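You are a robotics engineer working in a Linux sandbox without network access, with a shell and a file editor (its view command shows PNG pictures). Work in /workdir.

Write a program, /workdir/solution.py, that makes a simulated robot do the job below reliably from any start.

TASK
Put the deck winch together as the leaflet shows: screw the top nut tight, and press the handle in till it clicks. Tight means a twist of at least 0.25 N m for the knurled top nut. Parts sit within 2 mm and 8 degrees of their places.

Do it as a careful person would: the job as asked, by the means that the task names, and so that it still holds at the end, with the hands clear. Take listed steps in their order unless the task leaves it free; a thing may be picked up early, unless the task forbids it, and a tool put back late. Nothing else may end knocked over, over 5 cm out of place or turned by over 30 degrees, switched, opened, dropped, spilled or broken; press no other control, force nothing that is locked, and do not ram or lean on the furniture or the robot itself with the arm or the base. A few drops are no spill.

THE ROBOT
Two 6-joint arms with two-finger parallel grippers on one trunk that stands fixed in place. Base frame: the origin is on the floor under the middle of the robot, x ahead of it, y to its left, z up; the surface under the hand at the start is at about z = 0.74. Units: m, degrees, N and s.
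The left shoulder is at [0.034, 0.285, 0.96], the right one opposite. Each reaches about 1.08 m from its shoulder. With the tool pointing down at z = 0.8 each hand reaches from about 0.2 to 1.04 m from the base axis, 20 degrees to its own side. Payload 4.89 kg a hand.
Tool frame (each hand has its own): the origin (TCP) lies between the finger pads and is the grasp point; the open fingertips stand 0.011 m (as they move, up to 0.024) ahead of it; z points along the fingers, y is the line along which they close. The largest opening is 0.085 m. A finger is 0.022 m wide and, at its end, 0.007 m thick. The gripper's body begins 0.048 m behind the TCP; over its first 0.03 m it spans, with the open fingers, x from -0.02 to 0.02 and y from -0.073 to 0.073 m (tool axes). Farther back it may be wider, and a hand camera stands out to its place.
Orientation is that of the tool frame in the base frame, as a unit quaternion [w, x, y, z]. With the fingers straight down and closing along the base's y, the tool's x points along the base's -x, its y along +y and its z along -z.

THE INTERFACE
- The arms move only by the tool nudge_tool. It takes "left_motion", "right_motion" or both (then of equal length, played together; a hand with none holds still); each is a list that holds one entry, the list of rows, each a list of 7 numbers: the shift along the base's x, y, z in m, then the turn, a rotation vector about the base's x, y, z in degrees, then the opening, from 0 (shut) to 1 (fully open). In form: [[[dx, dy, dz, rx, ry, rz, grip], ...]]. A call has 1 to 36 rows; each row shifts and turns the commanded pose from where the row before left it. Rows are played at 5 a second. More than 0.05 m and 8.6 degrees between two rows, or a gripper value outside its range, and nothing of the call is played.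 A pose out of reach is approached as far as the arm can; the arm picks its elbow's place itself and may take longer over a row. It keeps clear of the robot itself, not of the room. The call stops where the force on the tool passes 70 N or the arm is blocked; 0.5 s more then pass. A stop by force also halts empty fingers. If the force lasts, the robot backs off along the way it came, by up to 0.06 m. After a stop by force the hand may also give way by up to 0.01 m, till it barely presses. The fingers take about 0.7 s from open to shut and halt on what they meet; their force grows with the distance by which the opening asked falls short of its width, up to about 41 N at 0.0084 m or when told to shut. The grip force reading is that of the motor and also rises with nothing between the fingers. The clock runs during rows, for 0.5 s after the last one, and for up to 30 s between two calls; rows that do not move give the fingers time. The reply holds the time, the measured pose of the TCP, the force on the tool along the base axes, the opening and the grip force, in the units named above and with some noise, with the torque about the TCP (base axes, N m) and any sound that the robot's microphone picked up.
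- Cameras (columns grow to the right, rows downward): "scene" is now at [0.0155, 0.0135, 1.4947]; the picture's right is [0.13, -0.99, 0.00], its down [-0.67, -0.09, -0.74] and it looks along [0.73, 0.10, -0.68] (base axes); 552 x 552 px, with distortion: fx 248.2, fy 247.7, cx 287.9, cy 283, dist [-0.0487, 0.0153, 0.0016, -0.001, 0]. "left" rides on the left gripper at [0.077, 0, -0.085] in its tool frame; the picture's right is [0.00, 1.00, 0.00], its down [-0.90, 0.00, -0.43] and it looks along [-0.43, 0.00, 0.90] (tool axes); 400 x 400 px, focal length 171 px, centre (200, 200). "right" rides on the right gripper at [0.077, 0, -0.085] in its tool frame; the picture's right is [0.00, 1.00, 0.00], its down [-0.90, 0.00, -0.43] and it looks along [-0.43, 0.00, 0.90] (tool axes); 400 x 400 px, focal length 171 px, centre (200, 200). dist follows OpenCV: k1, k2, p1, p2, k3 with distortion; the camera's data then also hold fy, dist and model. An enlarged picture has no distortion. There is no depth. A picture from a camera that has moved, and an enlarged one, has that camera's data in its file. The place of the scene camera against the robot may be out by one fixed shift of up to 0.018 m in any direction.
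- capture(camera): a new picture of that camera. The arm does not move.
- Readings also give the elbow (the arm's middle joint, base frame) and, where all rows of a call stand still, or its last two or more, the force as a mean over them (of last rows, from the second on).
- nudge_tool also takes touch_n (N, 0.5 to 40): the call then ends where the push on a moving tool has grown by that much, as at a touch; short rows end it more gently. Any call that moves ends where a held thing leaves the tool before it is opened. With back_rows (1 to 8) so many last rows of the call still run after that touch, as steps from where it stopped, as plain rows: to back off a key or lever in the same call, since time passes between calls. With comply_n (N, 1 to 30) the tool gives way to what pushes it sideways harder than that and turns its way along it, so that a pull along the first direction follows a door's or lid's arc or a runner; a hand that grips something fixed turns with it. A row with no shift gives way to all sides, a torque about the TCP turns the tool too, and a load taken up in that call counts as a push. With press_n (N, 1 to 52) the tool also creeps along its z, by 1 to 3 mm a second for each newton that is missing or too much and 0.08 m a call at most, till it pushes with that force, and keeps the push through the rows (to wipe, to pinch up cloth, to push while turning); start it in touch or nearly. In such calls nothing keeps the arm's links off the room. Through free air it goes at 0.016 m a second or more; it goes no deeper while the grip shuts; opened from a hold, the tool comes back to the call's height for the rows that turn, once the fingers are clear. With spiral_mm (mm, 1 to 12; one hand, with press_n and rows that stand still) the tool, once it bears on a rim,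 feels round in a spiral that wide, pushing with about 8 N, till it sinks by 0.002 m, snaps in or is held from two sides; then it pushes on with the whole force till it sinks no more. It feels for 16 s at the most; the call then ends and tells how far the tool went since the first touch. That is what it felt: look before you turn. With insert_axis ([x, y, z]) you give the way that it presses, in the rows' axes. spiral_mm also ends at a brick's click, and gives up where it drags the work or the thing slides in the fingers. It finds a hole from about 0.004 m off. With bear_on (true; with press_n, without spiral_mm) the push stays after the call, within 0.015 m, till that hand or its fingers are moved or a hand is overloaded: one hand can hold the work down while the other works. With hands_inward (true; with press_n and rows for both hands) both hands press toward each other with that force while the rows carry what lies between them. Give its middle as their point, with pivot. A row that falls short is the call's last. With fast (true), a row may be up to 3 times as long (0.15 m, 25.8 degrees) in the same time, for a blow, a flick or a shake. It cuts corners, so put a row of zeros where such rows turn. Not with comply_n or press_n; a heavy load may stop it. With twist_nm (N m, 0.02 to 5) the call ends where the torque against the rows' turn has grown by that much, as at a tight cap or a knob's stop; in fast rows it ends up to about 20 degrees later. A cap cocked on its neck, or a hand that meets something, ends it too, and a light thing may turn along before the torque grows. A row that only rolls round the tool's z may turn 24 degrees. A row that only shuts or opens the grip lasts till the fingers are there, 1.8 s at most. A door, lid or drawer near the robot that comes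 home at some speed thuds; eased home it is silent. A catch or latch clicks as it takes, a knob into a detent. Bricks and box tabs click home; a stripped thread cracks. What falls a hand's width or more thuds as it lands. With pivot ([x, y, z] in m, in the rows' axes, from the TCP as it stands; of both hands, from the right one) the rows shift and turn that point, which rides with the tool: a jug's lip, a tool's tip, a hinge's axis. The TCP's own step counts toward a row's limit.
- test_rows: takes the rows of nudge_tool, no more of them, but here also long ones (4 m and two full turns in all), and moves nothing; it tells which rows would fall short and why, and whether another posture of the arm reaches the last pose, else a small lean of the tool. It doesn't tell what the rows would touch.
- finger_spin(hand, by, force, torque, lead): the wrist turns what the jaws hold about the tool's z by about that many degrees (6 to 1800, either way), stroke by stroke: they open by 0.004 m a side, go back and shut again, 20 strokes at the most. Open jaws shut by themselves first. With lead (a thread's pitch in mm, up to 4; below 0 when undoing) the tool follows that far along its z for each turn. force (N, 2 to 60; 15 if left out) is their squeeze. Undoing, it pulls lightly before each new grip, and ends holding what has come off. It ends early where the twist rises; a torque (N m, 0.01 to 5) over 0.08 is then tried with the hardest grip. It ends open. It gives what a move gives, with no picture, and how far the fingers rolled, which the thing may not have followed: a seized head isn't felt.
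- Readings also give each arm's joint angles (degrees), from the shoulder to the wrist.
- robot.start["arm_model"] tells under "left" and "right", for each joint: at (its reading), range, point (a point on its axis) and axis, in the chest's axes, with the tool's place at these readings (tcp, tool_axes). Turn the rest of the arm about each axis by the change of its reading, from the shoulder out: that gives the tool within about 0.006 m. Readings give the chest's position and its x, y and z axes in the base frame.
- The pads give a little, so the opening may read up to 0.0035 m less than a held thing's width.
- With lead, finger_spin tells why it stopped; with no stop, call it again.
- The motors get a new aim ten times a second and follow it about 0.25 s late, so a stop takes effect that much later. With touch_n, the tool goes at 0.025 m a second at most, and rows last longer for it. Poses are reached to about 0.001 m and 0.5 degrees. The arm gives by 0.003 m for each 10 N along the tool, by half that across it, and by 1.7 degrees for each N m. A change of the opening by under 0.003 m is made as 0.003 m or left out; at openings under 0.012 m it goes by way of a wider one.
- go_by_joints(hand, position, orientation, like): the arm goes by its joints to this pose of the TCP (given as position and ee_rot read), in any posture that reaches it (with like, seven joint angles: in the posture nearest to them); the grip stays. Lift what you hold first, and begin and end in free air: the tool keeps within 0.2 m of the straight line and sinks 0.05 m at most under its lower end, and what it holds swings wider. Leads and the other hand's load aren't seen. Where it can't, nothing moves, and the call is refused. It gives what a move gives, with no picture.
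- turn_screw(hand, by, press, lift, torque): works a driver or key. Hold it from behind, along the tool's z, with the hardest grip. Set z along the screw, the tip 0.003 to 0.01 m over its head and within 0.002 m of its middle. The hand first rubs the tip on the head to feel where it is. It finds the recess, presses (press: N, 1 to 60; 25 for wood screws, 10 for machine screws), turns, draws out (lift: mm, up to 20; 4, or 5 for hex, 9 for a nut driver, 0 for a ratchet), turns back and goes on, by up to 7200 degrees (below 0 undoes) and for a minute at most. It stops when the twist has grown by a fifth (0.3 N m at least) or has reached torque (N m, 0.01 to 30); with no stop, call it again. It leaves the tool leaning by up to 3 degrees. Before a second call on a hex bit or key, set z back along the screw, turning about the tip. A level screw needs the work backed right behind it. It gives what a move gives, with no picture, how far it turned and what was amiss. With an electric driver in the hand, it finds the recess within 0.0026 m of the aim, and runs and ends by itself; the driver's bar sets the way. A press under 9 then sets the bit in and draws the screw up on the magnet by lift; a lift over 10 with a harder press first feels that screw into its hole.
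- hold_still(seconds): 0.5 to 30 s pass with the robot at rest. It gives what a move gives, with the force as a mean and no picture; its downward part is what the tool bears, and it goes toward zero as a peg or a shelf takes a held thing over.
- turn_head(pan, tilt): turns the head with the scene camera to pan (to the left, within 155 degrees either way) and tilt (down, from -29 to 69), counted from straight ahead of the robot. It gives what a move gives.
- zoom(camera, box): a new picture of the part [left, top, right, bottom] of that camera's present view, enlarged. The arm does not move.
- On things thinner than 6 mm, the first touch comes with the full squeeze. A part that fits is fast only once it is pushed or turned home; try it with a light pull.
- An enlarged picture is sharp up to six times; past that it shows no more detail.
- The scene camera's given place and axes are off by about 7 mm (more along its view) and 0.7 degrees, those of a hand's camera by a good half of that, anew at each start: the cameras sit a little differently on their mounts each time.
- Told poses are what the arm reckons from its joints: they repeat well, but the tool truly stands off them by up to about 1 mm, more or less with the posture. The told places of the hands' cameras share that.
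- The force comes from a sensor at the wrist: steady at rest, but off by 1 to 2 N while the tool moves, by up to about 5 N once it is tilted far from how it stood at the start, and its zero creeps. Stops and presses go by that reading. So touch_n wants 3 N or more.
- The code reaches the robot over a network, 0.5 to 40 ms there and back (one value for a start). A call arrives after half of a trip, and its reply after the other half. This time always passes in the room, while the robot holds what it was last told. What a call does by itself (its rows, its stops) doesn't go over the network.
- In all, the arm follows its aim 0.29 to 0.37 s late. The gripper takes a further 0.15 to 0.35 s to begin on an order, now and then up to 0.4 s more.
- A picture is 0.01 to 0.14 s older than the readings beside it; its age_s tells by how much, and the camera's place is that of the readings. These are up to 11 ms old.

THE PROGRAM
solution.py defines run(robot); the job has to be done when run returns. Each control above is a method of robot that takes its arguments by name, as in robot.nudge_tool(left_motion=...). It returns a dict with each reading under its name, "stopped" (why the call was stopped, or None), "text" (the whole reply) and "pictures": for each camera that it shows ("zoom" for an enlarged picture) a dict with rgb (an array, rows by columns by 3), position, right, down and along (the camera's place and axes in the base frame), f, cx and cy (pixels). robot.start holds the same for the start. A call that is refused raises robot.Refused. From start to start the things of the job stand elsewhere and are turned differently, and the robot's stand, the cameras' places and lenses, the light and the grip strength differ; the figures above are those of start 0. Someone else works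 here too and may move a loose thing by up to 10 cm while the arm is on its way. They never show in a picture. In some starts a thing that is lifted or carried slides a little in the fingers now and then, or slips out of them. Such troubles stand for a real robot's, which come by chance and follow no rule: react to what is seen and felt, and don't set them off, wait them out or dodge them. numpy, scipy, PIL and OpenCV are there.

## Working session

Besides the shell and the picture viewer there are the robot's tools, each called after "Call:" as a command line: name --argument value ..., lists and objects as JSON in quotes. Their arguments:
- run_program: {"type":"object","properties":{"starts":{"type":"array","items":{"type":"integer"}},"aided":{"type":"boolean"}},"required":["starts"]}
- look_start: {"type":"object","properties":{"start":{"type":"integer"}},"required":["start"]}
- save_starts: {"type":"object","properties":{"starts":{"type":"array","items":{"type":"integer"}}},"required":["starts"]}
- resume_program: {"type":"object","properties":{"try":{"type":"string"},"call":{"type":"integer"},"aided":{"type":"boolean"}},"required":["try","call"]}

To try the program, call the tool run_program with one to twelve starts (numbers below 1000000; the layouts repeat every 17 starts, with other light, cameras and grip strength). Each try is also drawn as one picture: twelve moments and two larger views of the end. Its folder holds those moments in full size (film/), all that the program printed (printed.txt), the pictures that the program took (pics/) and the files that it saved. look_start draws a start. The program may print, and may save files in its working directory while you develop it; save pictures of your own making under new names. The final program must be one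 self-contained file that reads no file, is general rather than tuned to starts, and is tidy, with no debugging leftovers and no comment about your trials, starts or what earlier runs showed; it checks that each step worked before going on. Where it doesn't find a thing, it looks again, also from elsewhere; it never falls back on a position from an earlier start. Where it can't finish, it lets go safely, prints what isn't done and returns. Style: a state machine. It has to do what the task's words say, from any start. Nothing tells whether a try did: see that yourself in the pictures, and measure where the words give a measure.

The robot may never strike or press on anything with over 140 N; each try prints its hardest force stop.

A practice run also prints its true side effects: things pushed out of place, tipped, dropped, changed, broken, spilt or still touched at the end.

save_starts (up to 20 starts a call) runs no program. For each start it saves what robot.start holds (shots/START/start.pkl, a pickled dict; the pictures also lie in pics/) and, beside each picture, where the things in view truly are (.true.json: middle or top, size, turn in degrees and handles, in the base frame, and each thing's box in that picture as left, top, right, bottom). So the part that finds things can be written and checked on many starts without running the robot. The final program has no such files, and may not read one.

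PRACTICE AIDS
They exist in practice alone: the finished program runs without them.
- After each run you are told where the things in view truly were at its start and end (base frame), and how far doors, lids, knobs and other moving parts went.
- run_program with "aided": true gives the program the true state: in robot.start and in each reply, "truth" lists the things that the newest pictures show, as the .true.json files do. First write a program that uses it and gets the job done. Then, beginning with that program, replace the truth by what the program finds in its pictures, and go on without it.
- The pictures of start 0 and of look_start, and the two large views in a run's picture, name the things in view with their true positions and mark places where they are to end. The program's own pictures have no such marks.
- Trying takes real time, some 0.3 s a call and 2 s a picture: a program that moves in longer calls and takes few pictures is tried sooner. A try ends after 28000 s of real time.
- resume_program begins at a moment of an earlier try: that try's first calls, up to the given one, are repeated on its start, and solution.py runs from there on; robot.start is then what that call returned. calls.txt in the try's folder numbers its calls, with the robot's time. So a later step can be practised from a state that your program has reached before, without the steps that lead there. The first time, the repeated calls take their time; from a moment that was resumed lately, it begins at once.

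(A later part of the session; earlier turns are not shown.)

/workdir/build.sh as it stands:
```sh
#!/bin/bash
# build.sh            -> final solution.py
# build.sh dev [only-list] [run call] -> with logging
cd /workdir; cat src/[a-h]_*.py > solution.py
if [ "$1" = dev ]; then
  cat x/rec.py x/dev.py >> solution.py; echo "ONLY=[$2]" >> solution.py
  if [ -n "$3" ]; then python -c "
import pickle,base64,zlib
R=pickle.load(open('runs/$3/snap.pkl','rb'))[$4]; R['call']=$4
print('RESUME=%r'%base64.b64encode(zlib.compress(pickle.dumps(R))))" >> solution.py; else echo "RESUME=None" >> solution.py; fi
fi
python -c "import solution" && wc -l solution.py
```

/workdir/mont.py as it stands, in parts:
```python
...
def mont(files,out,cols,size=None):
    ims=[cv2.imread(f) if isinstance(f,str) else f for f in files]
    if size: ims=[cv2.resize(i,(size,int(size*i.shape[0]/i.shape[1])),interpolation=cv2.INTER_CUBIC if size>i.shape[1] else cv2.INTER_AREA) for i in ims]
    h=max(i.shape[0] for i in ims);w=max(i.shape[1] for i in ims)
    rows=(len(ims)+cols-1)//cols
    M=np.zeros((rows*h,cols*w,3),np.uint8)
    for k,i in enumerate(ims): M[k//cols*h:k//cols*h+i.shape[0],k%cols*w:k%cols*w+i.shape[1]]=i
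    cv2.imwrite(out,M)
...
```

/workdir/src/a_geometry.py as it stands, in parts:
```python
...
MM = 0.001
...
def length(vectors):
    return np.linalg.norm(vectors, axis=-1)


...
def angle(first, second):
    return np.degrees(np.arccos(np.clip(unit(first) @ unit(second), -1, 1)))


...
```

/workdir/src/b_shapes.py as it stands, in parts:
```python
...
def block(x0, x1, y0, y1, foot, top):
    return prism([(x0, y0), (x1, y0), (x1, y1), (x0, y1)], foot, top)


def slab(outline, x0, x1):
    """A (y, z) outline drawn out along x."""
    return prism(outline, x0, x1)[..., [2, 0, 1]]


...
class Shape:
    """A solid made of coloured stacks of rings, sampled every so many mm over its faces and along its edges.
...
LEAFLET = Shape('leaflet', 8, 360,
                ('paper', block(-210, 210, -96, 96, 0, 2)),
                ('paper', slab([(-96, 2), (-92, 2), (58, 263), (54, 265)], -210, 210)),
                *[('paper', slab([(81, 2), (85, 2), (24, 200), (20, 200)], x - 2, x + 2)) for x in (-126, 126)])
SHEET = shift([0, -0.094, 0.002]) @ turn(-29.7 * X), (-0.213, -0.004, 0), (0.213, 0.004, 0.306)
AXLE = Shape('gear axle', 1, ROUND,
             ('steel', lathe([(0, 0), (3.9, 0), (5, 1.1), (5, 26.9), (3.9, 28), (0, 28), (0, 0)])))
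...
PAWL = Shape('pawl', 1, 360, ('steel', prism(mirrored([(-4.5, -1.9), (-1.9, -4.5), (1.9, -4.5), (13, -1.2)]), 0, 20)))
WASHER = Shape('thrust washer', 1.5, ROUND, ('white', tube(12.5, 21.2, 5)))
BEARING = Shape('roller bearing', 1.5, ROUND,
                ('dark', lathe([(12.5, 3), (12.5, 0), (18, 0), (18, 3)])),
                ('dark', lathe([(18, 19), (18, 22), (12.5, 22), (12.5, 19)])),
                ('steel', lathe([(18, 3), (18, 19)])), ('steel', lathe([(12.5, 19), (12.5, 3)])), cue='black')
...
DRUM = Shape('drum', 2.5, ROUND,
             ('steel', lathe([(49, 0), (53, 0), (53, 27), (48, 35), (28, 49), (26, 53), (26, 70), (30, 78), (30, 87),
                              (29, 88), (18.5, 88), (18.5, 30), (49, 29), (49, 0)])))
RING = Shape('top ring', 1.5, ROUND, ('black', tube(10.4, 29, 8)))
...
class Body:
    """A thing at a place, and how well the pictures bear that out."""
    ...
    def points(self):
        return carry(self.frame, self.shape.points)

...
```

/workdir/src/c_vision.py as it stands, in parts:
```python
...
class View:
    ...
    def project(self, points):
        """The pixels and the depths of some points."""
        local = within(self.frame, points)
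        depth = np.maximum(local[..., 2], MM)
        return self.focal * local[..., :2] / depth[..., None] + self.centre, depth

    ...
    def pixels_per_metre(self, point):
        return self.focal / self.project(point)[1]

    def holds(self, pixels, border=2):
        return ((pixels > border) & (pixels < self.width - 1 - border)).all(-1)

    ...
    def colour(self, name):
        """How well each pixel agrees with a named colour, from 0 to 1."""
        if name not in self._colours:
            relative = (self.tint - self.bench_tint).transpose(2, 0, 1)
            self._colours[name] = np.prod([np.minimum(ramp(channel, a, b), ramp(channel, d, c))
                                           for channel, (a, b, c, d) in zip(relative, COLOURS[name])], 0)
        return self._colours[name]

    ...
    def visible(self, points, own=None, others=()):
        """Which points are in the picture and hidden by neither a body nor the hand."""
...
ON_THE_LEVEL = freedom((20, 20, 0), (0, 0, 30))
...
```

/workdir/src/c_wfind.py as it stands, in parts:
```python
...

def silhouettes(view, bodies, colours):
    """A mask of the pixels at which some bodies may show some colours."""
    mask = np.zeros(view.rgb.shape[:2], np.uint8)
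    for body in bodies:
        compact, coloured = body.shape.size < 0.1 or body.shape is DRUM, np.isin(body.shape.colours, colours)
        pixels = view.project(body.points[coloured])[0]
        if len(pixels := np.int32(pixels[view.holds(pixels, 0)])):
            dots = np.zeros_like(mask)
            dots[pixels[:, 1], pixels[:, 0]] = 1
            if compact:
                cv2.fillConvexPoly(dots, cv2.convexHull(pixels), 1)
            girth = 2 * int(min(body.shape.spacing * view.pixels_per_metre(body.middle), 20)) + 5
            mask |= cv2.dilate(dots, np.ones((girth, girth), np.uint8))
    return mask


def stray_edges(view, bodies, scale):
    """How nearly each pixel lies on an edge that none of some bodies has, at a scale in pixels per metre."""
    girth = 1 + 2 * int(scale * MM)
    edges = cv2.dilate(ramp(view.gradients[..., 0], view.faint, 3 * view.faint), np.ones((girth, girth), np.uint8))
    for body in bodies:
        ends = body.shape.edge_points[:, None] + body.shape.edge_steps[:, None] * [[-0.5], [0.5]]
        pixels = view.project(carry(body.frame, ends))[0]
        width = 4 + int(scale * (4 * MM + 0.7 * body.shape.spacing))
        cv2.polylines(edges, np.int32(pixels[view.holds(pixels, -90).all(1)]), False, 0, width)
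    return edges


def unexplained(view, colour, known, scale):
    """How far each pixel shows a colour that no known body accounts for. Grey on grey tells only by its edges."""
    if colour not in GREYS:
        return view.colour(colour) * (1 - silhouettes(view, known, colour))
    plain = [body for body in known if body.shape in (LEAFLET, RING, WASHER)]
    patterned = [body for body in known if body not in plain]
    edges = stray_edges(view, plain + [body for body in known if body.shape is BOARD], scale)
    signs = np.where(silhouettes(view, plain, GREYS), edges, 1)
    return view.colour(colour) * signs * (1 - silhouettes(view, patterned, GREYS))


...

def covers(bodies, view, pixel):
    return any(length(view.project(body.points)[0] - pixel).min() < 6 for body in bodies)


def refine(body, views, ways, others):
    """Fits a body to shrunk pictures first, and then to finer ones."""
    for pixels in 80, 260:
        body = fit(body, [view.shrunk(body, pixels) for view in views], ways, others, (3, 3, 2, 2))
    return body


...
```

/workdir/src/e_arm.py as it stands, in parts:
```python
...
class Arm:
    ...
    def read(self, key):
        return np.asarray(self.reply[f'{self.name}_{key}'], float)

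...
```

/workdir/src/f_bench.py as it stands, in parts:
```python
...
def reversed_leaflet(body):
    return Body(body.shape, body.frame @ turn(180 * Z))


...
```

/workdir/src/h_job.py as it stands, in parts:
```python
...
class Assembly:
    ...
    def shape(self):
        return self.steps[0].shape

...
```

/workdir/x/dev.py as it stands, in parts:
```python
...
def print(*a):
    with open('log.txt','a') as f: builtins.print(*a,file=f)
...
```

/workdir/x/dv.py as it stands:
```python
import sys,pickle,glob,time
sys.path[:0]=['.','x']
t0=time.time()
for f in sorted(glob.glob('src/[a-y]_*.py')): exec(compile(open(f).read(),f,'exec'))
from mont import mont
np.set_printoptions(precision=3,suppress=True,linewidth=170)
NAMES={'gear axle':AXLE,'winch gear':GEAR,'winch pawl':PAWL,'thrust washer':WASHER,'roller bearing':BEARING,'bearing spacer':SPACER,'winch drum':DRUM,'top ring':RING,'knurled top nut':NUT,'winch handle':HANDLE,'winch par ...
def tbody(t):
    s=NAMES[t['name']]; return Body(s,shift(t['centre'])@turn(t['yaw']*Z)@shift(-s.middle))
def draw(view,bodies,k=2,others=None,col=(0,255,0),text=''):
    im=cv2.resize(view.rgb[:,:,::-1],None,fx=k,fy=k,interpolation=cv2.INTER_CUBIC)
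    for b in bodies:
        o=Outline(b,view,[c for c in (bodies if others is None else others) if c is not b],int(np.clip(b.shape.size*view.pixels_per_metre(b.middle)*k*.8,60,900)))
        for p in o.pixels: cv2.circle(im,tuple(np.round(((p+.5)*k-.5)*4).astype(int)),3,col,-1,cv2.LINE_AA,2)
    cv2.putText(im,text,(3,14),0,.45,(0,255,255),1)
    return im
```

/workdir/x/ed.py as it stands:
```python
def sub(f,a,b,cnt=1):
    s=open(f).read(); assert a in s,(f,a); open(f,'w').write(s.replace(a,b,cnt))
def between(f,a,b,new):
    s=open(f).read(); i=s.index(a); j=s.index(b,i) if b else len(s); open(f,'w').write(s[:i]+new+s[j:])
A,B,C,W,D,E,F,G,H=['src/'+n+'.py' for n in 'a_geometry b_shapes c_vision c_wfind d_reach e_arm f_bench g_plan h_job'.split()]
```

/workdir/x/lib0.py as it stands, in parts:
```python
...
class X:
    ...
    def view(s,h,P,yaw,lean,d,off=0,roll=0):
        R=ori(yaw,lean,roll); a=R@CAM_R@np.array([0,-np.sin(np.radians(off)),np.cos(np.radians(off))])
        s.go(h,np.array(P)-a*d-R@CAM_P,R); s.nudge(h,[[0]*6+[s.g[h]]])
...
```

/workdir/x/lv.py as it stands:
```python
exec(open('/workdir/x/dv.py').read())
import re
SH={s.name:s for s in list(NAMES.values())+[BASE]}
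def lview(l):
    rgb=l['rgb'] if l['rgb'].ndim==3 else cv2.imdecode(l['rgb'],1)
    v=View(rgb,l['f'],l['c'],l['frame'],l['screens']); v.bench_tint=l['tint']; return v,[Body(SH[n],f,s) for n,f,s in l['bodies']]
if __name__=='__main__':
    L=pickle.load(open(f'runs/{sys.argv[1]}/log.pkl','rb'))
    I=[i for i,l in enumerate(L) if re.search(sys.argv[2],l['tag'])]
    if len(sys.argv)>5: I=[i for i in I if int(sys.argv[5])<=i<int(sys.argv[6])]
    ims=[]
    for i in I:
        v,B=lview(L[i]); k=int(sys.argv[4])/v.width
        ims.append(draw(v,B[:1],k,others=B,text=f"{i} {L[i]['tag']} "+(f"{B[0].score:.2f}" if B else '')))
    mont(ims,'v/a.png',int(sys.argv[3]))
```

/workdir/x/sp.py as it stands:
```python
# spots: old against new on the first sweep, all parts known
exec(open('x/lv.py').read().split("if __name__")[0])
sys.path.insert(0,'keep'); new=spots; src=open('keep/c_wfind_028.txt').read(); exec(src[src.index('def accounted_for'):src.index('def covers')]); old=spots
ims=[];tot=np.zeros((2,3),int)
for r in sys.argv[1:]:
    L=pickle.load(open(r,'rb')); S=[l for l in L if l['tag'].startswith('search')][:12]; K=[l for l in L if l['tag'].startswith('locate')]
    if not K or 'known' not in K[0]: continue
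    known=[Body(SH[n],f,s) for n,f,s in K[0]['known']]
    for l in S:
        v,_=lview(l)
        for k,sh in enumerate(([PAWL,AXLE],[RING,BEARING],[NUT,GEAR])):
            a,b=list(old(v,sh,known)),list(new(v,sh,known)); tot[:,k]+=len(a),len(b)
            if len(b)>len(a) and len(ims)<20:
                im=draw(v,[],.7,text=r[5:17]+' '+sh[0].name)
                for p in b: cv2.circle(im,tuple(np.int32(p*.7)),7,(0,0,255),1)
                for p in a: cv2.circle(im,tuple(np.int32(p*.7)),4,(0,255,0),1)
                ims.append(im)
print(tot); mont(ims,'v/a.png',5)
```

```bash
cd /workdir && python - <<'EOF'
exec(open('x/ed.py').read())
sub(B,"slab([(81, 2), (85, 2), (24, 200), (20, 200)], x - 2, x + 2)) for x in (-126, 126)])","slab([(-92, 2), (85, 2), (29, 212)], x - 2, x + 2)) for x in (-125, 125)])")
EOF
ls runs/028_start135 runs/028_start135/pics | head -20; ls runs/025_start107/pics | head -3; ls shots | tr '\n' ' '
cat > x/lf.py <<'EOF'
exec(open('x/lv.py').read().split("if __name__")[0])
OLD=Shape('leaflet', 8, 360,('paper', block(-210, 210, -96, 96, 0, 2)),('paper', slab([(-96, 2), (-92, 2), (58, 263), (54, 265)], -210, 210)),
                *[('paper', slab([(81, 2), (85, 2), (24, 200), (20, 200)], x - 2, x + 2)) for x in (-126, 126)])
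rng=np.random.default_rng(0)
for r in sys.argv[1:]:
    L=pickle.load(open(r,'rb'))
    for l in [l for l in L if l['tag']=='survey'][1:]:
        v,B=lview(l); known=[Body(SH[n],f,s) for n,f,s in l['known']]
        g=min([k for k in known if k.shape is LEAFLET],key=lambda k:length(k.middle-B[0].middle)); O=[k for k in known if k is not g]
        if angle(g.frame[:3,0],B[0].frame[:3,0])>90: g=reversed_leaflet(g)
        out=[]
        for s in OLD,LEAFLET:
            a,b=[refine(Body(s,x.frame),[v],ON_THE_LEVEL,O) for x in(g,reversed_leaflet(g))]
            out+=['%.2f %.2f d%.1f'%(a.score,b.score,length(a.frame[:3,3]-B[0].frame[:3,3])/MM)]
        print(r[5:17],out,flush=True)
EOF
timeout 500 python x/lf.py runs/02[5-8]*/log.pkl
```

```text
runs/028_start135:
calls.txt
film.png
log.pkl
log.txt
printed.txt
snap.pkl
solution.py
0 1 10 11 12 13 14 15 16 2 3 4 5 6 7 8 9 025_start107 ['0.88 0.36 d0.0', '0.70 0.36 d0.2']
025_start107 ['0.82 0.60 d0.0', '0.90 0.55 d0.9']
025_start108 ['0.82 0.35 d0.0', '0.76 0.37 d0.1']
025_start108 ['0.87 0.64 d0.0', '0.89 0.60 d3.7']
025_start109 ['0.88 0.61 d0.0', '0.92 0.56 d1.2']
025_start109 ['0.88 0.50 d0.0', '0.69 0.61 d0.1']
025_start111 ['0.88 0.67 d0.0', '0.87 0.61 d0.9']
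025_start111 ['0.82 0.32 d0.0', '0.69 0.35 d0.2']
025_start112 ['0.88 0.39 d0.0', '0.65 0.35 d0.2']
025_start112 ['0.77 0.38 d0.0', '0.87 0.31 d1.2']
025_start113 ['0.84 0.35 d0.0', '0.63 0.40 d0.2']
025_start113 ['0.85 0.64 d0.0', '0.86 0.60 d0.7']
025_start114 ['0.86 0.50 d0.0', '0.76 0.46 d0.0']
025_start114 ['0.83 0.48 d0.0', '0.91 0.45 d0.5']
025_start115 ['0.77 0.48 d0.0', '0.94 0.43 d0.3']
025_start115 ['0.94 0.52 d0.0', '0.70 0.57 d0.1']
025_start116 ['0.78 0.55 d0.0', '0.84 0.57 d1.5']
025_start116 ['0.88 0.53 d0.0', '0.63 0.60 d0.0']
025_start117 ['0.80 0.52 d0.0', '0.86 0.45 d0.3']
025_start117 ['0.83 0.50 d0.0', '0.73 0.46 d0.1']
025_start118 ['0.97 0.49 d0.0', '0.69 0.54 d0.0']
025_start118 ['0.82 0.50 d0.0', '0.87 0.39 d0.6']
026_start110 ['0.91 0.40 d0.0', '0.70 0.51 d0.1']
026_start110 ['0.84 0.48 d0.0', '0.92 0.45 d0.9']
027_start124 ['0.80 0.30 d0.0', '0.65 0.31 d0.1']
027_start124 ['0.85 0.63 d0.0', '0.89 0.60 d1.1']
027_start125 ['0.84 0.37 d0.0', '0.66 0.43 d0.1']
027_start125 ['0.83 0.56 d0.0', '0.84 0.56 d0.8']
027_start126 ['0.85 0.69 d0.0', '0.90 0.64 d1.1']
027_start126 ['0.81 0.48 d0.0', '0.69 0.52 d0.0']
028_start135 ['0.91 0.50 d0.0', '0.72 0.57 d0.1']
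028_start135 ['0.82 0.49 d0.0', '0.91 0.42 d0.6']
028_start137 ['0.76 0.37 d0.0', '0.70 0.32 d0.3']
028_start137 ['0.72 0.41 d0.0', '0.84 0.36 d0.3']
028_start140 ['0.87 0.62 d0.0', '0.86 0.54 d0.8']
028_start140 ['0.81 0.28 d0.0', '0.66 0.33 d0.2']ls: cannot access 'runs/028_start135/pics': No such file or directory
ls: cannot access 'runs/025_start107/pics': No such file or directory
```

```bash
cd /workdir && python - <<'EOF'
exec(open('x/ed.py').read())
sub(B,"""                *[('paper', slab([(-92, 2), (85, 2), (29, 212)], x - 2, x + 2)) for x in (-125, 125)])""",
"""                *[('paper', slab([(81, 2), (85, 2), (26, 200), (22, 200)], x - 2, x + 2)) for x in (-125, 125)],
                *[('paper', block(x - 2, x + 2, -60, 81, 2, 3)) for x in (-125, 125)])""")
EOF
timeout 500 python x/lf.py runs/02[5-8]*/log.pkl; timeout 300 python x/sp.py runs/02[5-8]*/log.pkl
```

```text
025_start107 ['0.88 0.36 d0.0', '0.86 0.32 d0.0']
025_start107 ['0.82 0.60 d0.0', '0.78 0.60 d0.3']
025_start108 ['0.82 0.35 d0.0', '0.87 0.35 d0.1']
025_start108 ['0.87 0.64 d0.0', '0.78 0.61 d0.5']
025_start109 ['0.88 0.61 d0.0', '0.82 0.58 d0.6']
025_start109 ['0.88 0.50 d0.0', '0.88 0.41 d0.0']
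025_start111 ['0.88 0.67 d0.0', '0.75 0.63 d1.1']
025_start111 ['0.82 0.32 d0.0', '0.85 0.24 d0.0']
025_start112 ['0.88 0.39 d0.0', '0.81 0.24 d0.0']
025_start112 ['0.77 0.38 d0.0', '0.75 0.45 d0.9']
025_start113 ['0.84 0.35 d0.0', '0.85 0.29 d0.0']
025_start113 ['0.85 0.64 d0.0', '0.81 0.61 d0.5']
025_start114 ['0.86 0.50 d0.0', '0.88 0.38 d0.0']
025_start114 ['0.83 0.48 d0.0', '0.77 0.50 d0.4']
025_start115 ['0.77 0.48 d0.0', '0.79 0.49 d0.4']
025_start115 ['0.94 0.52 d0.0', '0.88 0.41 d0.0']
025_start116 ['0.78 0.55 d0.0', '0.74 0.58 d0.6']
025_start116 ['0.88 0.53 d0.0', '0.79 0.40 d0.0']
025_start117 ['0.80 0.52 d0.0', '0.83 0.50 d0.4']
025_start117 ['0.83 0.50 d0.0', '0.86 0.43 d0.1']
025_start118 ['0.97 0.49 d0.0', '0.94 0.40 d0.0']
025_start118 ['0.82 0.50 d0.0', '0.82 0.48 d0.6']
026_start110 ['0.91 0.40 d0.0', '0.87 0.31 d0.0']
026_start110 ['0.84 0.48 d0.0', '0.74 0.54 d0.5']
027_start124 ['0.80 0.30 d0.0', '0.80 0.27 d0.0']
027_start124 ['0.85 0.63 d0.0', '0.82 0.63 d0.2']
027_start125 ['0.84 0.37 d0.0', '0.82 0.33 d0.0']
027_start125 ['0.83 0.56 d0.0', '0.79 0.58 d2.5']
027_start126 ['0.85 0.69 d0.0', '0.81 0.67 d0.6']
027_start126 ['0.81 0.48 d0.0', '0.84 0.39 d0.1']
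028_start135 ['0.91 0.50 d0.0', '0.88 0.42 d0.0']
028_start135 ['0.82 0.49 d0.0', '0.81 0.51 d0.3']
028_start137 ['0.76 0.37 d0.0', '0.82 0.29 d0.0']
028_start137 ['0.72 0.41 d0.0', '0.67 0.40 d5.5']
028_start140 ['0.87 0.62 d0.0', '0.80 0.60 d1.4']
028_start140 ['0.81 0.28 d0.0', '0.79 0.22 d0.0']
[[ 913  826  308]
 [1077  903  308]]
```

```bash
cd /workdir && python - <<'EOF'
exec(open('x/ed.py').read())
sub(B,"""                *[('paper', slab([(81, 2), (85, 2), (26, 200), (22, 200)], x - 2, x + 2)) for x in (-125, 125)],
                *[('paper', block(x - 2, x + 2, -60, 81, 2, 3)) for x in (-125, 125)])""",
"""                *[('paper', slab([(81, 2), (85, 2), (24, 200), (20, 200)], x - 2, x + 2)) for x in (-126, 126)])""")
EOF
grep -n -A4 "^LEAFLET" src/b_shapes.py
```

```text
121:LEAFLET = Shape('leaflet', 8, 360,
122-                ('paper', block(-210, 210, -96, 96, 0, 2)),
123-                ('paper', slab([(-96, 2), (-92, 2), (58, 263), (54, 265)], -210, 210)),
124-                *[('paper', slab([(81, 2), (85, 2), (24, 200), (20, 200)], x - 2, x + 2)) for x in (-126, 126)])
125-SHEET = shift([0, -0.094, 0.002]) @ turn(-29.7 * X), (-0.213, -0.004, 0), (0.213, 0.004, 0.306)
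```

View /workdir/v/a.png

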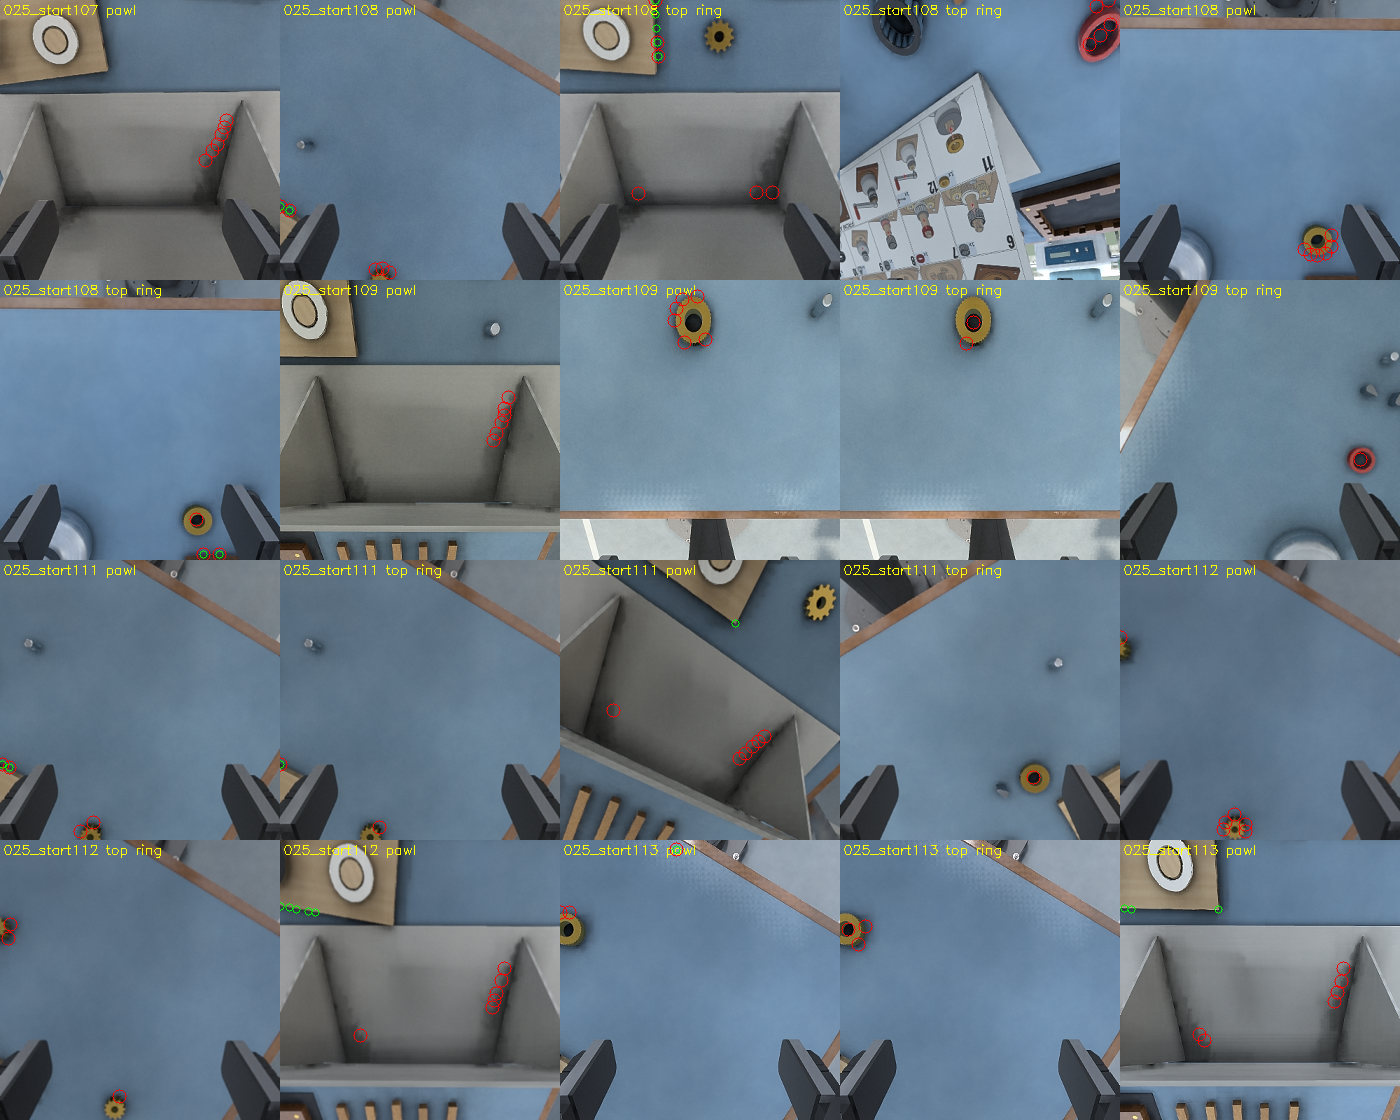

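```bash
cd /workdir && python - <<'EOF'
exec(open('x/ed.py').read())
between(W,"def silhouettes(","def stray_edges(",'''def silhouettes(view, bodies, colours):
    """A mask of the pixels that some bodies take up; of the large ones, only the pieces in some colours count."""
    mask = np.zeros(view.rgb.shape[:2], np.uint8)
    for body in bodies:
        compact = body.shape.size < 0.1 or body.shape is DRUM
        pixels = view.project(body.points[compact | np.isin(body.shape.colours, colours)])[0]
        if len(pixels := np.int32(pixels[view.holds(pixels, 0)])):
            dots = np.zeros_like(mask)
            dots[pixels[:, 1], pixels[:, 0]] = 1
            if compact:
                cv2.fillConvexPoly(dots, cv2.convexHull(pixels), 1)
            girth = 2 * int(min(body.shape.spacing * view.pixels_per_metre(body.middle), 20)) + 5
            mask |= cv2.dilate(dots, np.ones((girth, girth), np.uint8))
    return mask


''')
sub(W,"        return view.colour(colour) * (1 - silhouettes(view, known, colour))\n",
"        alike = [body for body in known if colour in body.shape.colours]\n        return view.colour(colour) * (1 - silhouettes(view, alike, colour))\n")
EOF
sed -n '/^def silhouettes/,/^def spots/p' src/c_wfind.py | tail -32; sed -n '/^def accounted_for/,/^def covers/p' keep/c_wfind_028.txt
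cat > x/sr.py <<'EOF'
# recall of spots on the first sweep: old against new, with what is known at that time
exec(open('x/lv.py').read().split("if __name__")[0])
new=spots; src=open('keep/c_wfind_028.txt').read(); exec(src[src.index('def accounted_for'):src.index('def covers')]); old=spots
tot={}
for r in sys.argv[1:]:
    L=pickle.load(open(r,'rb')); S=[l for l in L if l['tag'].startswith('search')][:12]; K=[l for l in L if l['tag'].startswith('locate')]
    if not K or 'known' not in K[0]: continue
    allk=[Body(SH[n],f,s) for n,f,s in K[0]['known']]; V=[lview(l)[0] for l in S]
    for sh,later in (([RING,BEARING],[WASHER,PAWL,AXLE]),([WASHER],[PAWL,AXLE]),([PAWL,AXLE],[])):
        known=[b for b in allk if b.shape not in sh+later]
        for j,f in enumerate((old,new)):
            P=[list(f(v,sh,known)) for v in V]
            for b in allk:
                if b.shape in sh:
                    n=sum(any(covers([b],v,p) for p in ps) for v,ps in zip(V,P))
                    t=tot.setdefault(b.shape.name,np.zeros((2,3),int)); t[j]+=1,n,n==0
for k,t in tot.items(): print(k,t.tolist())
EOF
timeout 280 python x/sp.py runs/02[5-8]*/log.pkl & timeout 400 python x/sr.py runs/02[5-8]*/log.pkl; wait
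```

```text
            if compact:
                cv2.fillConvexPoly(dots, cv2.convexHull(pixels), 1)
            girth = 2 * int(min(body.shape.spacing * view.pixels_per_metre(body.middle), 20)) + 5
            mask |= cv2.dilate(dots, np.ones((girth, girth), np.uint8))
    return mask


def stray_edges(view, bodies, scale):
    """How nearly each pixel lies on an edge that none of some bodies has, at a scale in pixels per metre."""
    girth = 1 + 2 * int(scale * MM)
    edges = cv2.dilate(ramp(view.gradients[..., 0], view.faint, 3 * view.faint), np.ones((girth, girth), np.uint8))
    for body in bodies:
        ends = body.shape.edge_points[:, None] + body.shape.edge_steps[:, None] * [[-0.5], [0.5]]
        pixels = view.project(carry(body.frame, ends))[0]
        width = 4 + int(scale * (4 * MM + 0.7 * body.shape.spacing))
        cv2.polylines(edges, np.int32(pixels[view.holds(pixels, -90).all(1)]), False, 0, width)
    return edges


def unexplained(view, colour, known, scale):
    """How far each pixel shows a colour that no known body accounts for. Grey on grey tells only by its edges."""
    if colour not in GREYS:
        alike = [body for body in known if colour in body.shape.colours]
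        return view.colour(colour) * (1 - silhouettes(view, alike, colour))
    plain = [body for body in known if body.shape in (LEAFLET, RING, WASHER)]
    patterned = [body for body in known if body not in plain]
    edges = stray_edges(view, plain + [body for body in known if body.shape is BOARD], scale)
    signs = np.where(silhouettes(view, plain, GREYS), edges, 1)
    return view.colour(colour) * signs * (1 - silhouettes(view, patterned, GREYS))


def spots(view, shapes, known):
def accounted_for(view, colour, known):
    """A mask of the pixels at which the known bodies may show a colour."""
    mask, look_alikes = np.zeros(view.rgb.shape[:2], np.uint8), GREYS if colour in GREYS else colour
    for body in known:
        compact = body.shape.size < 0.1 or body.shape is DRUM
        pixels = view.project(body.points[compact | np.isin(body.shape.colours, look_alikes)])[0]
        if len(pixels := np.int32(pixels[view.holds(pixels, 0)])):
            dots = np.zeros_like(mask)
            dots[pixels[:, 1], pixels[:, 0]] = 1
            if compact:
                cv2.fillConvexPoly(dots, cv2.convexHull(pixels), 1)
            girth = 2 * int(min(body.shape.spacing * view.pixels_per_metre(body.middle), 20)) + 5
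            mask |= cv2.dilate(dots, np.ones((girth, girth), np.uint8))
    return mask


def spots(view, shapes, known):
    """The middles of the patches of some shapes' colour on the mat that no known body accounts for."""
    colour, radius = shapes[0].cue, min(min(shape.size / 7, 0.01 if shape is HANDLE else 0.05) for shape in shapes)
    places = view.at_height((np.indices((80, 80)).T.reshape(-1, 2) + 0.5) * view.width / 80, TABLE + radius)
    free = view.visible(places, others=[body for body in known if body.shape is LEAFLET])
    free &= ((places[:, :2] > WORK_AREA[0]) & (places[:, :2] < WORK_AREA[1])).all(1)
    for body in known:
        if body.shape is BASE:
            free &= inside_mat(places, body) > radius
    free = cv2.resize(np.float32(free).reshape(80, 80), view.rgb.shape[:2]) * (1 - accounted_for(view, colour, known))
    blur = max(1.5, 0.7 * radius * view.pixels_per_metre(np.median(places, 0)))
    density = cv2.GaussianBlur(view.colour(colour) * free, (0, 0), min(blur, 40))
    for _ in range(6):
        _, peak, _, pixel = cv2.minMaxLoc(density)
        if peak < 0.17:
            return
        yield np.array(pixel, float)
        cv2.circle(density, pixel, int(3.5 * blur), 0, -1)


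def covers(bodies, view, pixel):
[[913 826 308]
 [992 844 308]]
top ring [[18, 46, 0], [18, 46, 0]]
roller bearing [[36, 63, 1], [36, 63, 1]]
thrust washer [[18, 61, 0], [18, 60, 0]]
gear axle [[36, 72, 0], [36, 72, 0]]
pawl [[36, 63, 0], [36, 61, 1]]
```

```bash
cd /workdir && sed -i 's/    for _ in range(6):\n        _, peak/XX/' src/c_wfind.py && python - <<'EOF'
exec(open('x/ed.py').read())
sub(W,"""    for _ in range(6):
        _, peak""","""    for _ in range(8):
        _, peak""")
EOF
timeout 280 python x/sp.py runs/02[5-8]*/log.pkl & timeout 400 python x/sr.py runs/02[5-8]*/log.pkl; wait; cat x/chaos3.py
```

```text
[[ 913  826  308]
 [1297 1075  390]]
top ring [[18, 46, 0], [18, 46, 0]]
roller bearing [[36, 63, 1], [36, 72, 0]]
thrust washer [[18, 61, 0], [18, 60, 0]]
gear axle [[36, 72, 0], [36, 72, 0]]
pawl [[36, 63, 0], [36, 63, 0]]

# lets go part-way through a carry, while moving
LIMIT=6000; DONE=set(); _travel=Arm.travel
def _travel3(arm,goal,clutter):
    k=14-len(JOB[0].steps); rng=np.random.default_rng([k,int(JOB[0].bench.arms[0].mount[0,3]*1e7)%9973])
    if arm.load and STATE[0]=='carry' and k not in DONE:
        DONE.add(k)
        if rng.random()<CHAOS.get(k,0) and (P:=arm.route(goal,clutter)) and len(P)>6:
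            n=rng.integers(4,len(P)); aims=[arm.aim]+[arm.reckoned(tool_at(j,arm.side)) for j in P[1:n+2]]
            rows=[[*map(float,np.r_[b[:3,3]-a[:3,3],turn_between(a,b)]),float(arm.opening/WIDEST if i<n-3 else min(1,(arm.width+.006)/WIDEST))] for i,(a,b) in enumerate(itertools.pairwise(aims))]
            rows+=[[0.]*6+[rows[-1][6]]]*5+[[0.]*6+[float(arm.opening/WIDEST)]]*4
            if len(rows)<=36:
                print('   CHAOS',arm.load.shape.name,(arm.load.moved(tool_at(P[n],arm.side)).middle/MM).round())
                arm.order(arm.robot.nudge_tool,**{arm.name+'_motion':[rows]})
    return _travel(arm,goal,clutter)
Arm.travel=_travel3
```

```bash
cd /workdir; ./build.sh dev "" 028_start131 319 && echo "LIMIT=3000" >> solution.py; free -m
```

```text
2270 solution.py
               total        used        free      shared  buff/cache   available
Mem:            3984         377        3081          13         746        3607
Swap:              0           0           0
```

Call:
resume_program --try "028_start131" --call 319 --aided true

```text
start 131: the program ran to its end; ended at 2641 s after 474 calls; force stops 0; side effects: none; picture: runs/029_start131/film.png
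truly, at the start (base frame, m): gear axle middle [0.528, 0.162, 0.754], turned -73.0 degrees; winch gear middle [0.511, 0.09, 0.747], turned 6.0 degrees; winch pawl middle [0.678, -0.137, 0.75], turned -60.0 degrees; roller bearing middle [0.574, -0.163, 0.751], turned 108.0 degrees; gear axle middle [0.525, -0.096, 0.754], turned 34.0 degrees; winch gear middle [0.501, 0.207, 0.747], turned -40.0 degrees; winch pawl middle [0.5, 0.04, 0.75], turned 136.0 degrees; roller bearing middle [0.497, -0.007, 0.751], turned -81.0 degrees; thrust washer middle [0.708, 0.267, 0.763], turned -90.0 degrees; bearing spacer middle [0.841, -0.017, 0.746], turned 70.0 degrees; winch drum middle [0.536, -0.385, 0.784], turned 38.0 degrees; top ring middle [0.705, 0.175, 0.765], turned -90.0 degrees; knurled top nut middle [0.776, -0.013, 0.746], turned -105.0 degrees; winch handle middle [0.699, -0.411, 0.755], turned -106.0 degrees; handle rest middle [0.714, -0.295, 0.754], turned -103.0 degrees; winch parts board middle [0.66, 0.215, 0.753], turned -90.0 degrees
truly, at the end (base frame, m): 
truly, parts that move: anchor down button slides from 0 (shut) to 3 (open) mm: -0 at the start, -0 to -0 on the way, -0 at the end
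left 9
```

```bash
cd /workdir && cat runs/029_start131/printed.txt | tail -20; cut -c1-200 runs/029_start131/log.txt | head -60; grep -n "CHAOS\|DROP" runs/028_start131/log.txt; grep -n -B3 -A8 "^\[319" runs/028_start131/log.txt | cut -c1-200
```

```text
left 9
[319 t949 r710 c1] search pawl
   study None 
   study None 
   study None 
   known parts board 0.80 [659.6 215.3 753. ] yaw -90 tilt 0 
   known leaflet 0.88 [ 894.7 -307.4  872.5] yaw -87 tilt 0 
   known leaflet 0.80 [841.8 360.3 872.5] yaw 90 tilt 0 
   known handle rest 0.93 [ 713.8 -296.5  754. ] yaw 77 tilt 0 
   known thrust washer 1.11 [708.3 267.4 768.5] yaw -5 tilt 0 
   known roller bearing 0.91 [497.3  -6.1 751. ] yaw 1 tilt 0 
   known roller bearing 0.88 [ 573.9 -162.6  751. ] yaw 6 tilt 0 
   known top ring 1.05 [705.4 175.3 765. ] yaw 2 tilt 0 
   known top nut 1.01 [776.6 -12.7 746. ] yaw 3 tilt 0 
   known bearing spacer 1.12 [840.5 -16.6 746. ] yaw 12 tilt 0 
   known handle 0.99 [ 699.  -412.   754.5] yaw -106 tilt 91 
   known drum 0.80 [ 536.5 -385.9  784. ] yaw 11 tilt 0 
Setback: no pawl is in sight.
[451 t1420 r1181 c135] search pawl
   study None 
Setback: no pawl is in sight.
[568 t1864 r1618 c261] search pawl
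Setback: no pawl is in sight.
[678 t2253 r2021 c384] search pawl
Setback: no pawl is in sight.
[791 t2632 r2389 c485] finish pawl
Not done: pawl, thrust washer, roller bearing, bearing spacer, roller bearing, drum, top ring, top nut, handle
32:   CHAOS gear axle [584. 120. 806.]
69:   CHAOS gear axle [599. -55. 823.]
123:   CHAOS gear [524. 115. 924.]
151:   CHAOS pawl [598.  11. 912.]
189:   CHAOS pawl [654. -90. 845.]
188-[318 t943 r1908 c164] carry pawl
189-   CHAOS pawl [654. -90. 845.]
190-Setback: the pawl slipped out of the hand.
191:[319 t949 r1915 c165] recover pawl
192:[319 t949 r1915 c165] search pawl
193-Setback: no pawl is in sight.
194-[396 t1204 r2203 c219] search pawl
195-Setback: no pawl is in sight.
196-[470 t1440 r2483 c268] search pawl
197-Setback: no pawl is in sight.
198-[550 t1677 r2772 c321] search pawl
199-Setback: no pawl is in sight.
200-[631 t1939 r3073 c378] finish pawl
```

```bash
cd /workdir && ls -la runs/029_start131/ && cat > x/tp.py <<'EOF'
exec(open('x/lv.py').read().split("if __name__")[0])
L=pickle.load(open(sys.argv[1]+'/log.pkl','rb')); name=sys.argv[2]; ims=[]
base=[f for n,f,s in L[-1]['known'] if n=='base'][0][:3,3]
for i,l in enumerate(L):
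    T=[t for t in (l['truth'] or []) if t['name']==name and length((t['centre']-base)[:2])>.04]
    v,B=lview(l)
    for t in T:
        p=v.project(np.array(t['centre']))[0]
        if v.holds(p):
            print(i,l['tag'],np.round(t['centre'],3),t['tilt'],p.round(),round(float(v.pixels_per_metre(np.array(t['centre'])))))
            im=draw(v,[],1,text=f"{i} {l['tag']}"); cv2.circle(im,tuple(np.int32(p)),16,(0,0,255),1); ims.append(im)
print(len(L)); mont(ims[:12],'v/a.png',4)
EOF
python x/tp.py runs/029_start131 "winch pawl" | head -40
```

```text
total 41856
drwxr-xr-x   4 agent agent     4096 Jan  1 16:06 .
drwxr-xr-x 120 agent agent     4096 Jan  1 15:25 ..
-rw-r--r--   1 agent agent    16736 Jan  1  1970 calls.txt
drwxr-xr-x   2 agent agent     4096 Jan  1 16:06 film
-rw-r--r--   1 agent agent  1094707 Jan  1  1970 film.png
-rw-r--r--   1 agent agent 41554638 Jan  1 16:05 log.pkl
-rw-r--r--   1 agent agent     1194 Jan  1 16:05 log.txt
drwxr-xr-x   2 agent agent    20480 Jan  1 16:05 pics
-rw-r--r--   1 agent agent        7 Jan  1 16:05 printed.txt
-rw-r--r--   1 agent agent    16307 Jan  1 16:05 snap.pkl
-rw-r--r--   1 agent agent   120455 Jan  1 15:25 solution.py
201Traceback (most recent call last):
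  File "/workdir/x/tp.py", line 12, in <module>
    print(len(L)); mont(ims[:12],'v/a.png',4)
                   ~~~~^^^^^^^^^^^^^^^^^^^^^^
  File "/workdir/mont.py", line 5, in mont
    h=max(i.shape[0] for i in ims);w=max(i.shape[1] for i in ims)
ValueError: max() iterable argument is empty
```

```bash
cd /workdir && python - <<'EOF'
import pickle,numpy as np
L=pickle.load(open('runs/029_start131/log.pkl','rb'))
S=set()
for i,l in enumerate(L):
    for t in l['truth'] or []:
        if 'pawl' in t['name']: S.add((tuple(np.round(t['centre'],3)),t['tilt']))
print(S); print(L[5]['truth'] and L[5]['truth'][0])
print([(i,l['tag']) for i,l in enumerate(L[:60])])
EOF
ls runs/029_start131/film; grep -n "^31[5-9]\|^32[0-2]" runs/029_start131/calls.txt
```

```text
set()
[]
[(0, 'search#321'), (1, 'search#324'), (2, 'search#327'), (3, 'search#330 pawl'), (4, 'search#333 pawl'), (5, 'search#336 pawl'), (6, 'search#338 pawl'), (7, 'search#340 pawl'), (8, 'search#342'), (9, 'search#344'), (10, 'search#346'), (11, 'search#348'), (12, 'search#350'), (13, 'search#352'), (14, 'search#355'), (15, 'search#357'), (16, 'search#359'), (17, 'search#361'), (18, 'search#363'), (19, 'search#365'), (20, 'search#368 pawl'), (21, 'search#370 pawl'), (22, 'search#372 pawl'), (23, 'search#374 pawl'), (24, 'search#378 pawl'), (25, 'search#382 pawl'), (26, 'search#384 pawl'), (27, 'search#386 pawl'), (28, 'search#388 pawl'), (29, 'search#392'), (30, 'search#395'), (31, 'search#398'), (32, 'search#401 pawl'), (33, 'search#403 pawl'), (34, 'search#406 pawl'), (35, 'search#409'), (36, 'search#411'), (37, 'search#413'), (38, 'search#415'), (39, 'search#417'), (40, 'search#419'), (41, 'search#422'), (42, 'search#424'), (43, 'search#426'), (44, 'search#428'), (45, 'search#430'), (46, 'search#432'), (47, 'search#435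 pawl'), (48, 'search#437 pawl'), (49, 'search#439 pawl'), (50, 'search#443 pawl'), (51, 'search#446 pawl'), (52, 'search#449 pawl'), (53, 'search#451 pawl'), (54, 'search#454'), (55, 'search#456'), (56, 'search#459'), (57, 'search#461 pawl'), (58, 'search#465 pawl'), (59, 'search#469 pawl')]
00_0s.png
01_64s.png
02_135s.png
03_255s.png
04_402s.png
05_621s.png
06_868s.png
07_1140s.png
08_1435s.png
09_1783s.png
10_2216s.png
11_2641s.png
315:315 934.3 s zoom
316:316 938.3 s nudge_tool
317:317 940.8 s nudge_tool
318:318 943.1 s nudge_tool
319:319 949.4 s nudge_tool
320:320 952.8 s nudge_tool
321:321 952.8 s zoom
322:322 961.7 s nudge_tool
```

View /workdir/runs/029_start131/film.png

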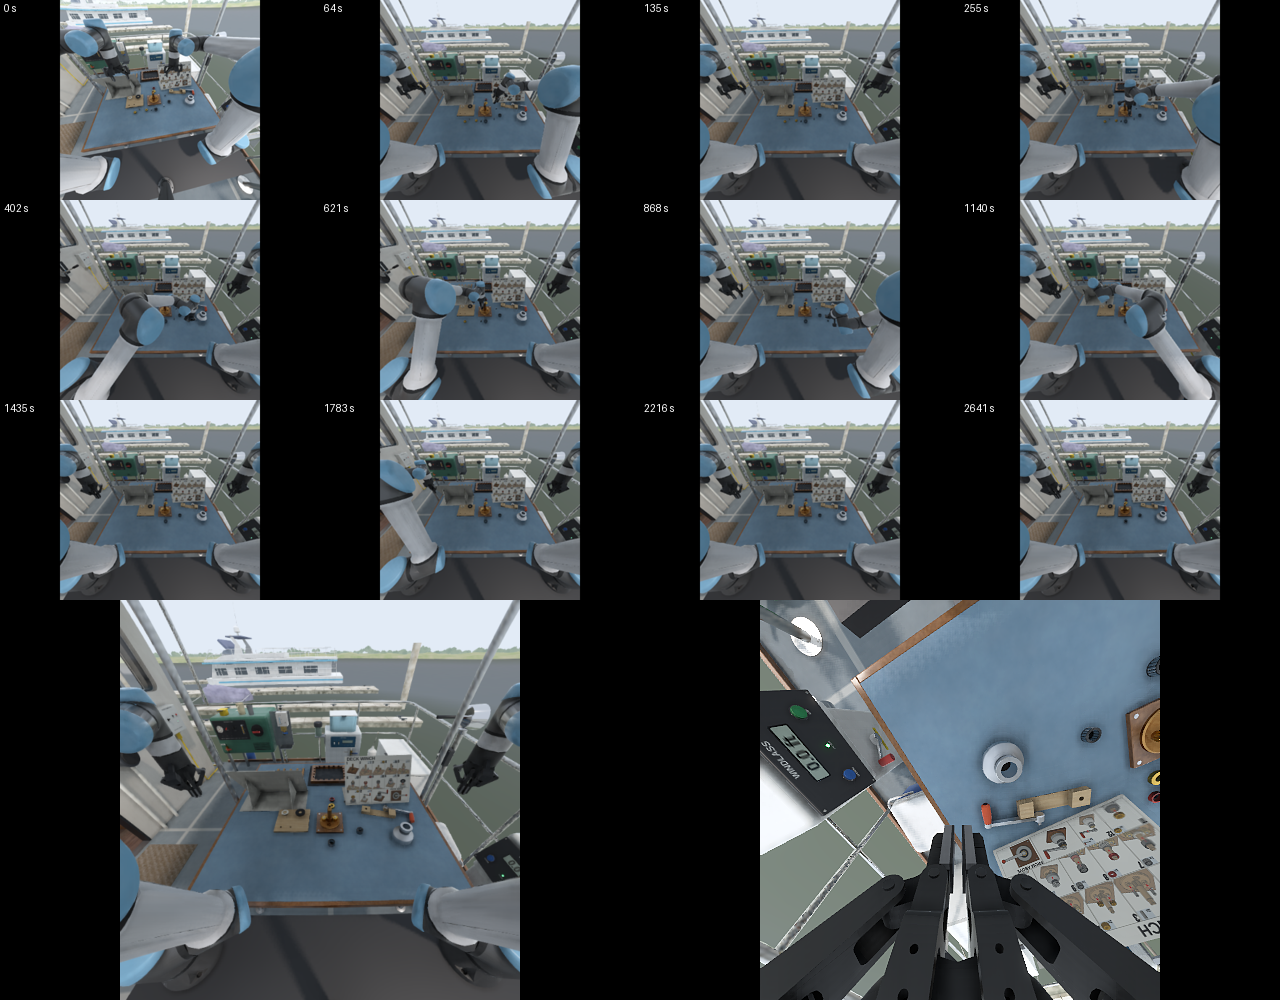

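```bash
cd /workdir && cat > x/at.py <<'EOF'
# at.py run x y z span [n] : crops of logged pictures round a point
exec(open('x/lv.py').read().split("if __name__")[0])
L=pickle.load(open('runs/'+sys.argv[1]+'/log.pkl','rb')); P=np.array([float(a) for a in sys.argv[2:5]]); span=float(sys.argv[5]); ims=[]
for i,l in enumerate(L):
    v,B=lview(l); p=v.project(P)[0]
    if v.visible(P[None])[0] and v.holds(p,15):
        h=span/2*v.pixels_per_metre(P); k=150/h
        im=cv2.warpAffine(v.rgb[:,:,::-1].copy(),np.float32([[k,0,150-k*p[0]],[0,k,150-k*p[1]]]),(300,300),flags=cv2.INTER_CUBIC)
        cv2.putText(im,f"{i} {l['tag']}",(3,14),0,.45,(0,255,255),1); ims.append(im)
print(len(ims)); mont(ims[:int(sys.argv[6]) if len(sys.argv)>6 else 20],'v/a.png',5)
EOF
python x/at.py 029_start131 0.88 -0.10 0.745 0.22 15
```

```text
27
```

View /workdir/v/a.png

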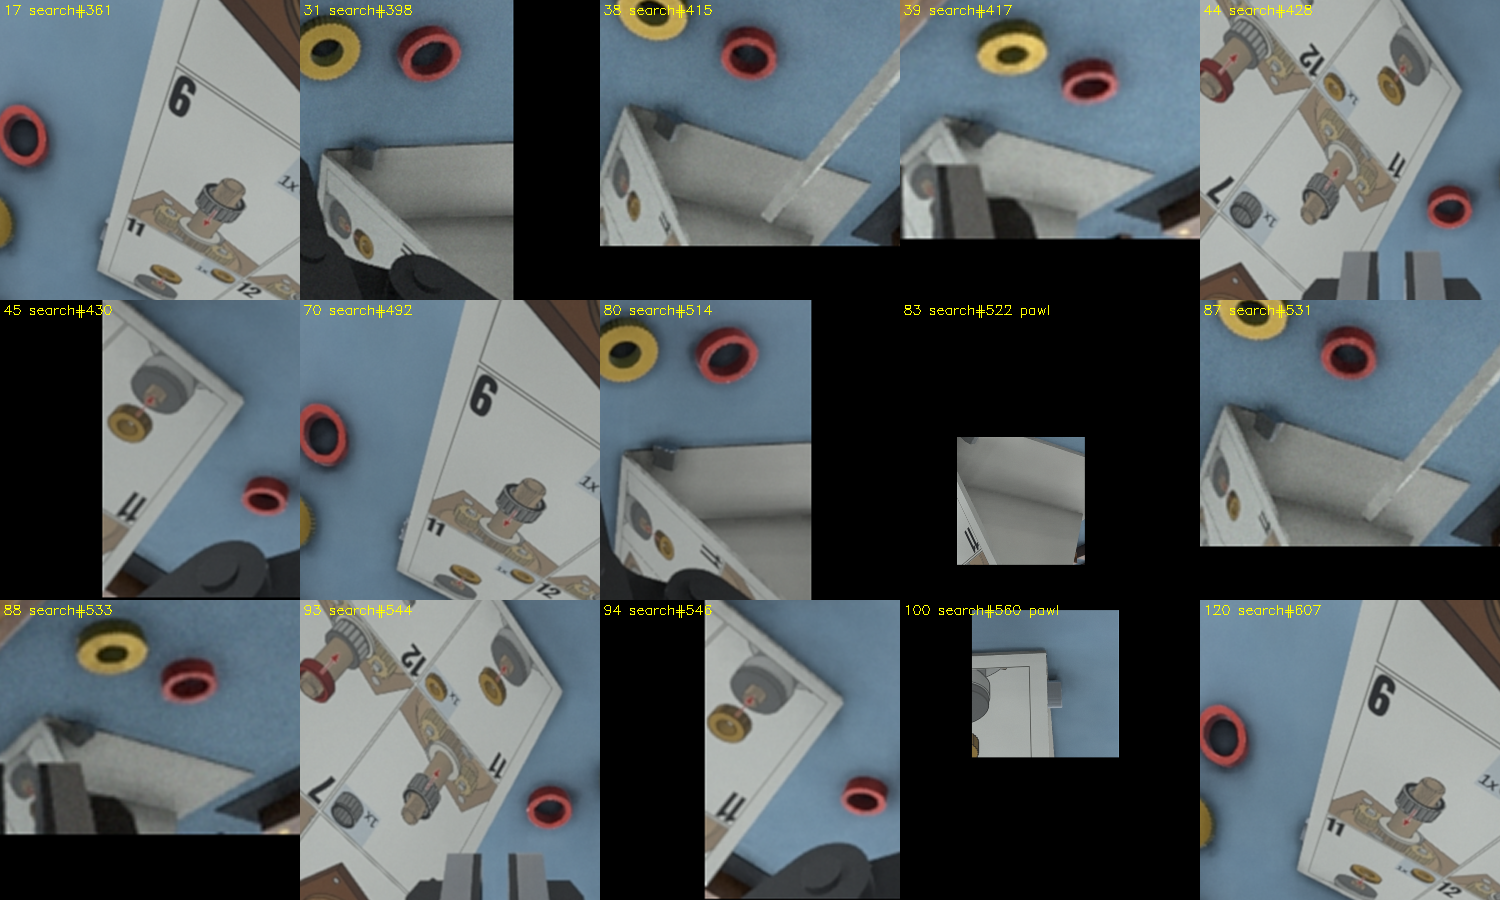

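```bash
cd /workdir; rm -rf runs/029_start131/pics; ./build.sh && cp solution.py keep/v030.py && ./build.sh dev && cat x/chaos3.py >> solution.py && echo "CHAOS={k:.25 for k in range(13)}; LIMIT=5400" >> solution.py && python -c "import solution"; df -h /workdir | tail -1
```

```text
2145 solution.py
2270 solution.py
/dev/vda        252G  3.5G   78G   5% /
```

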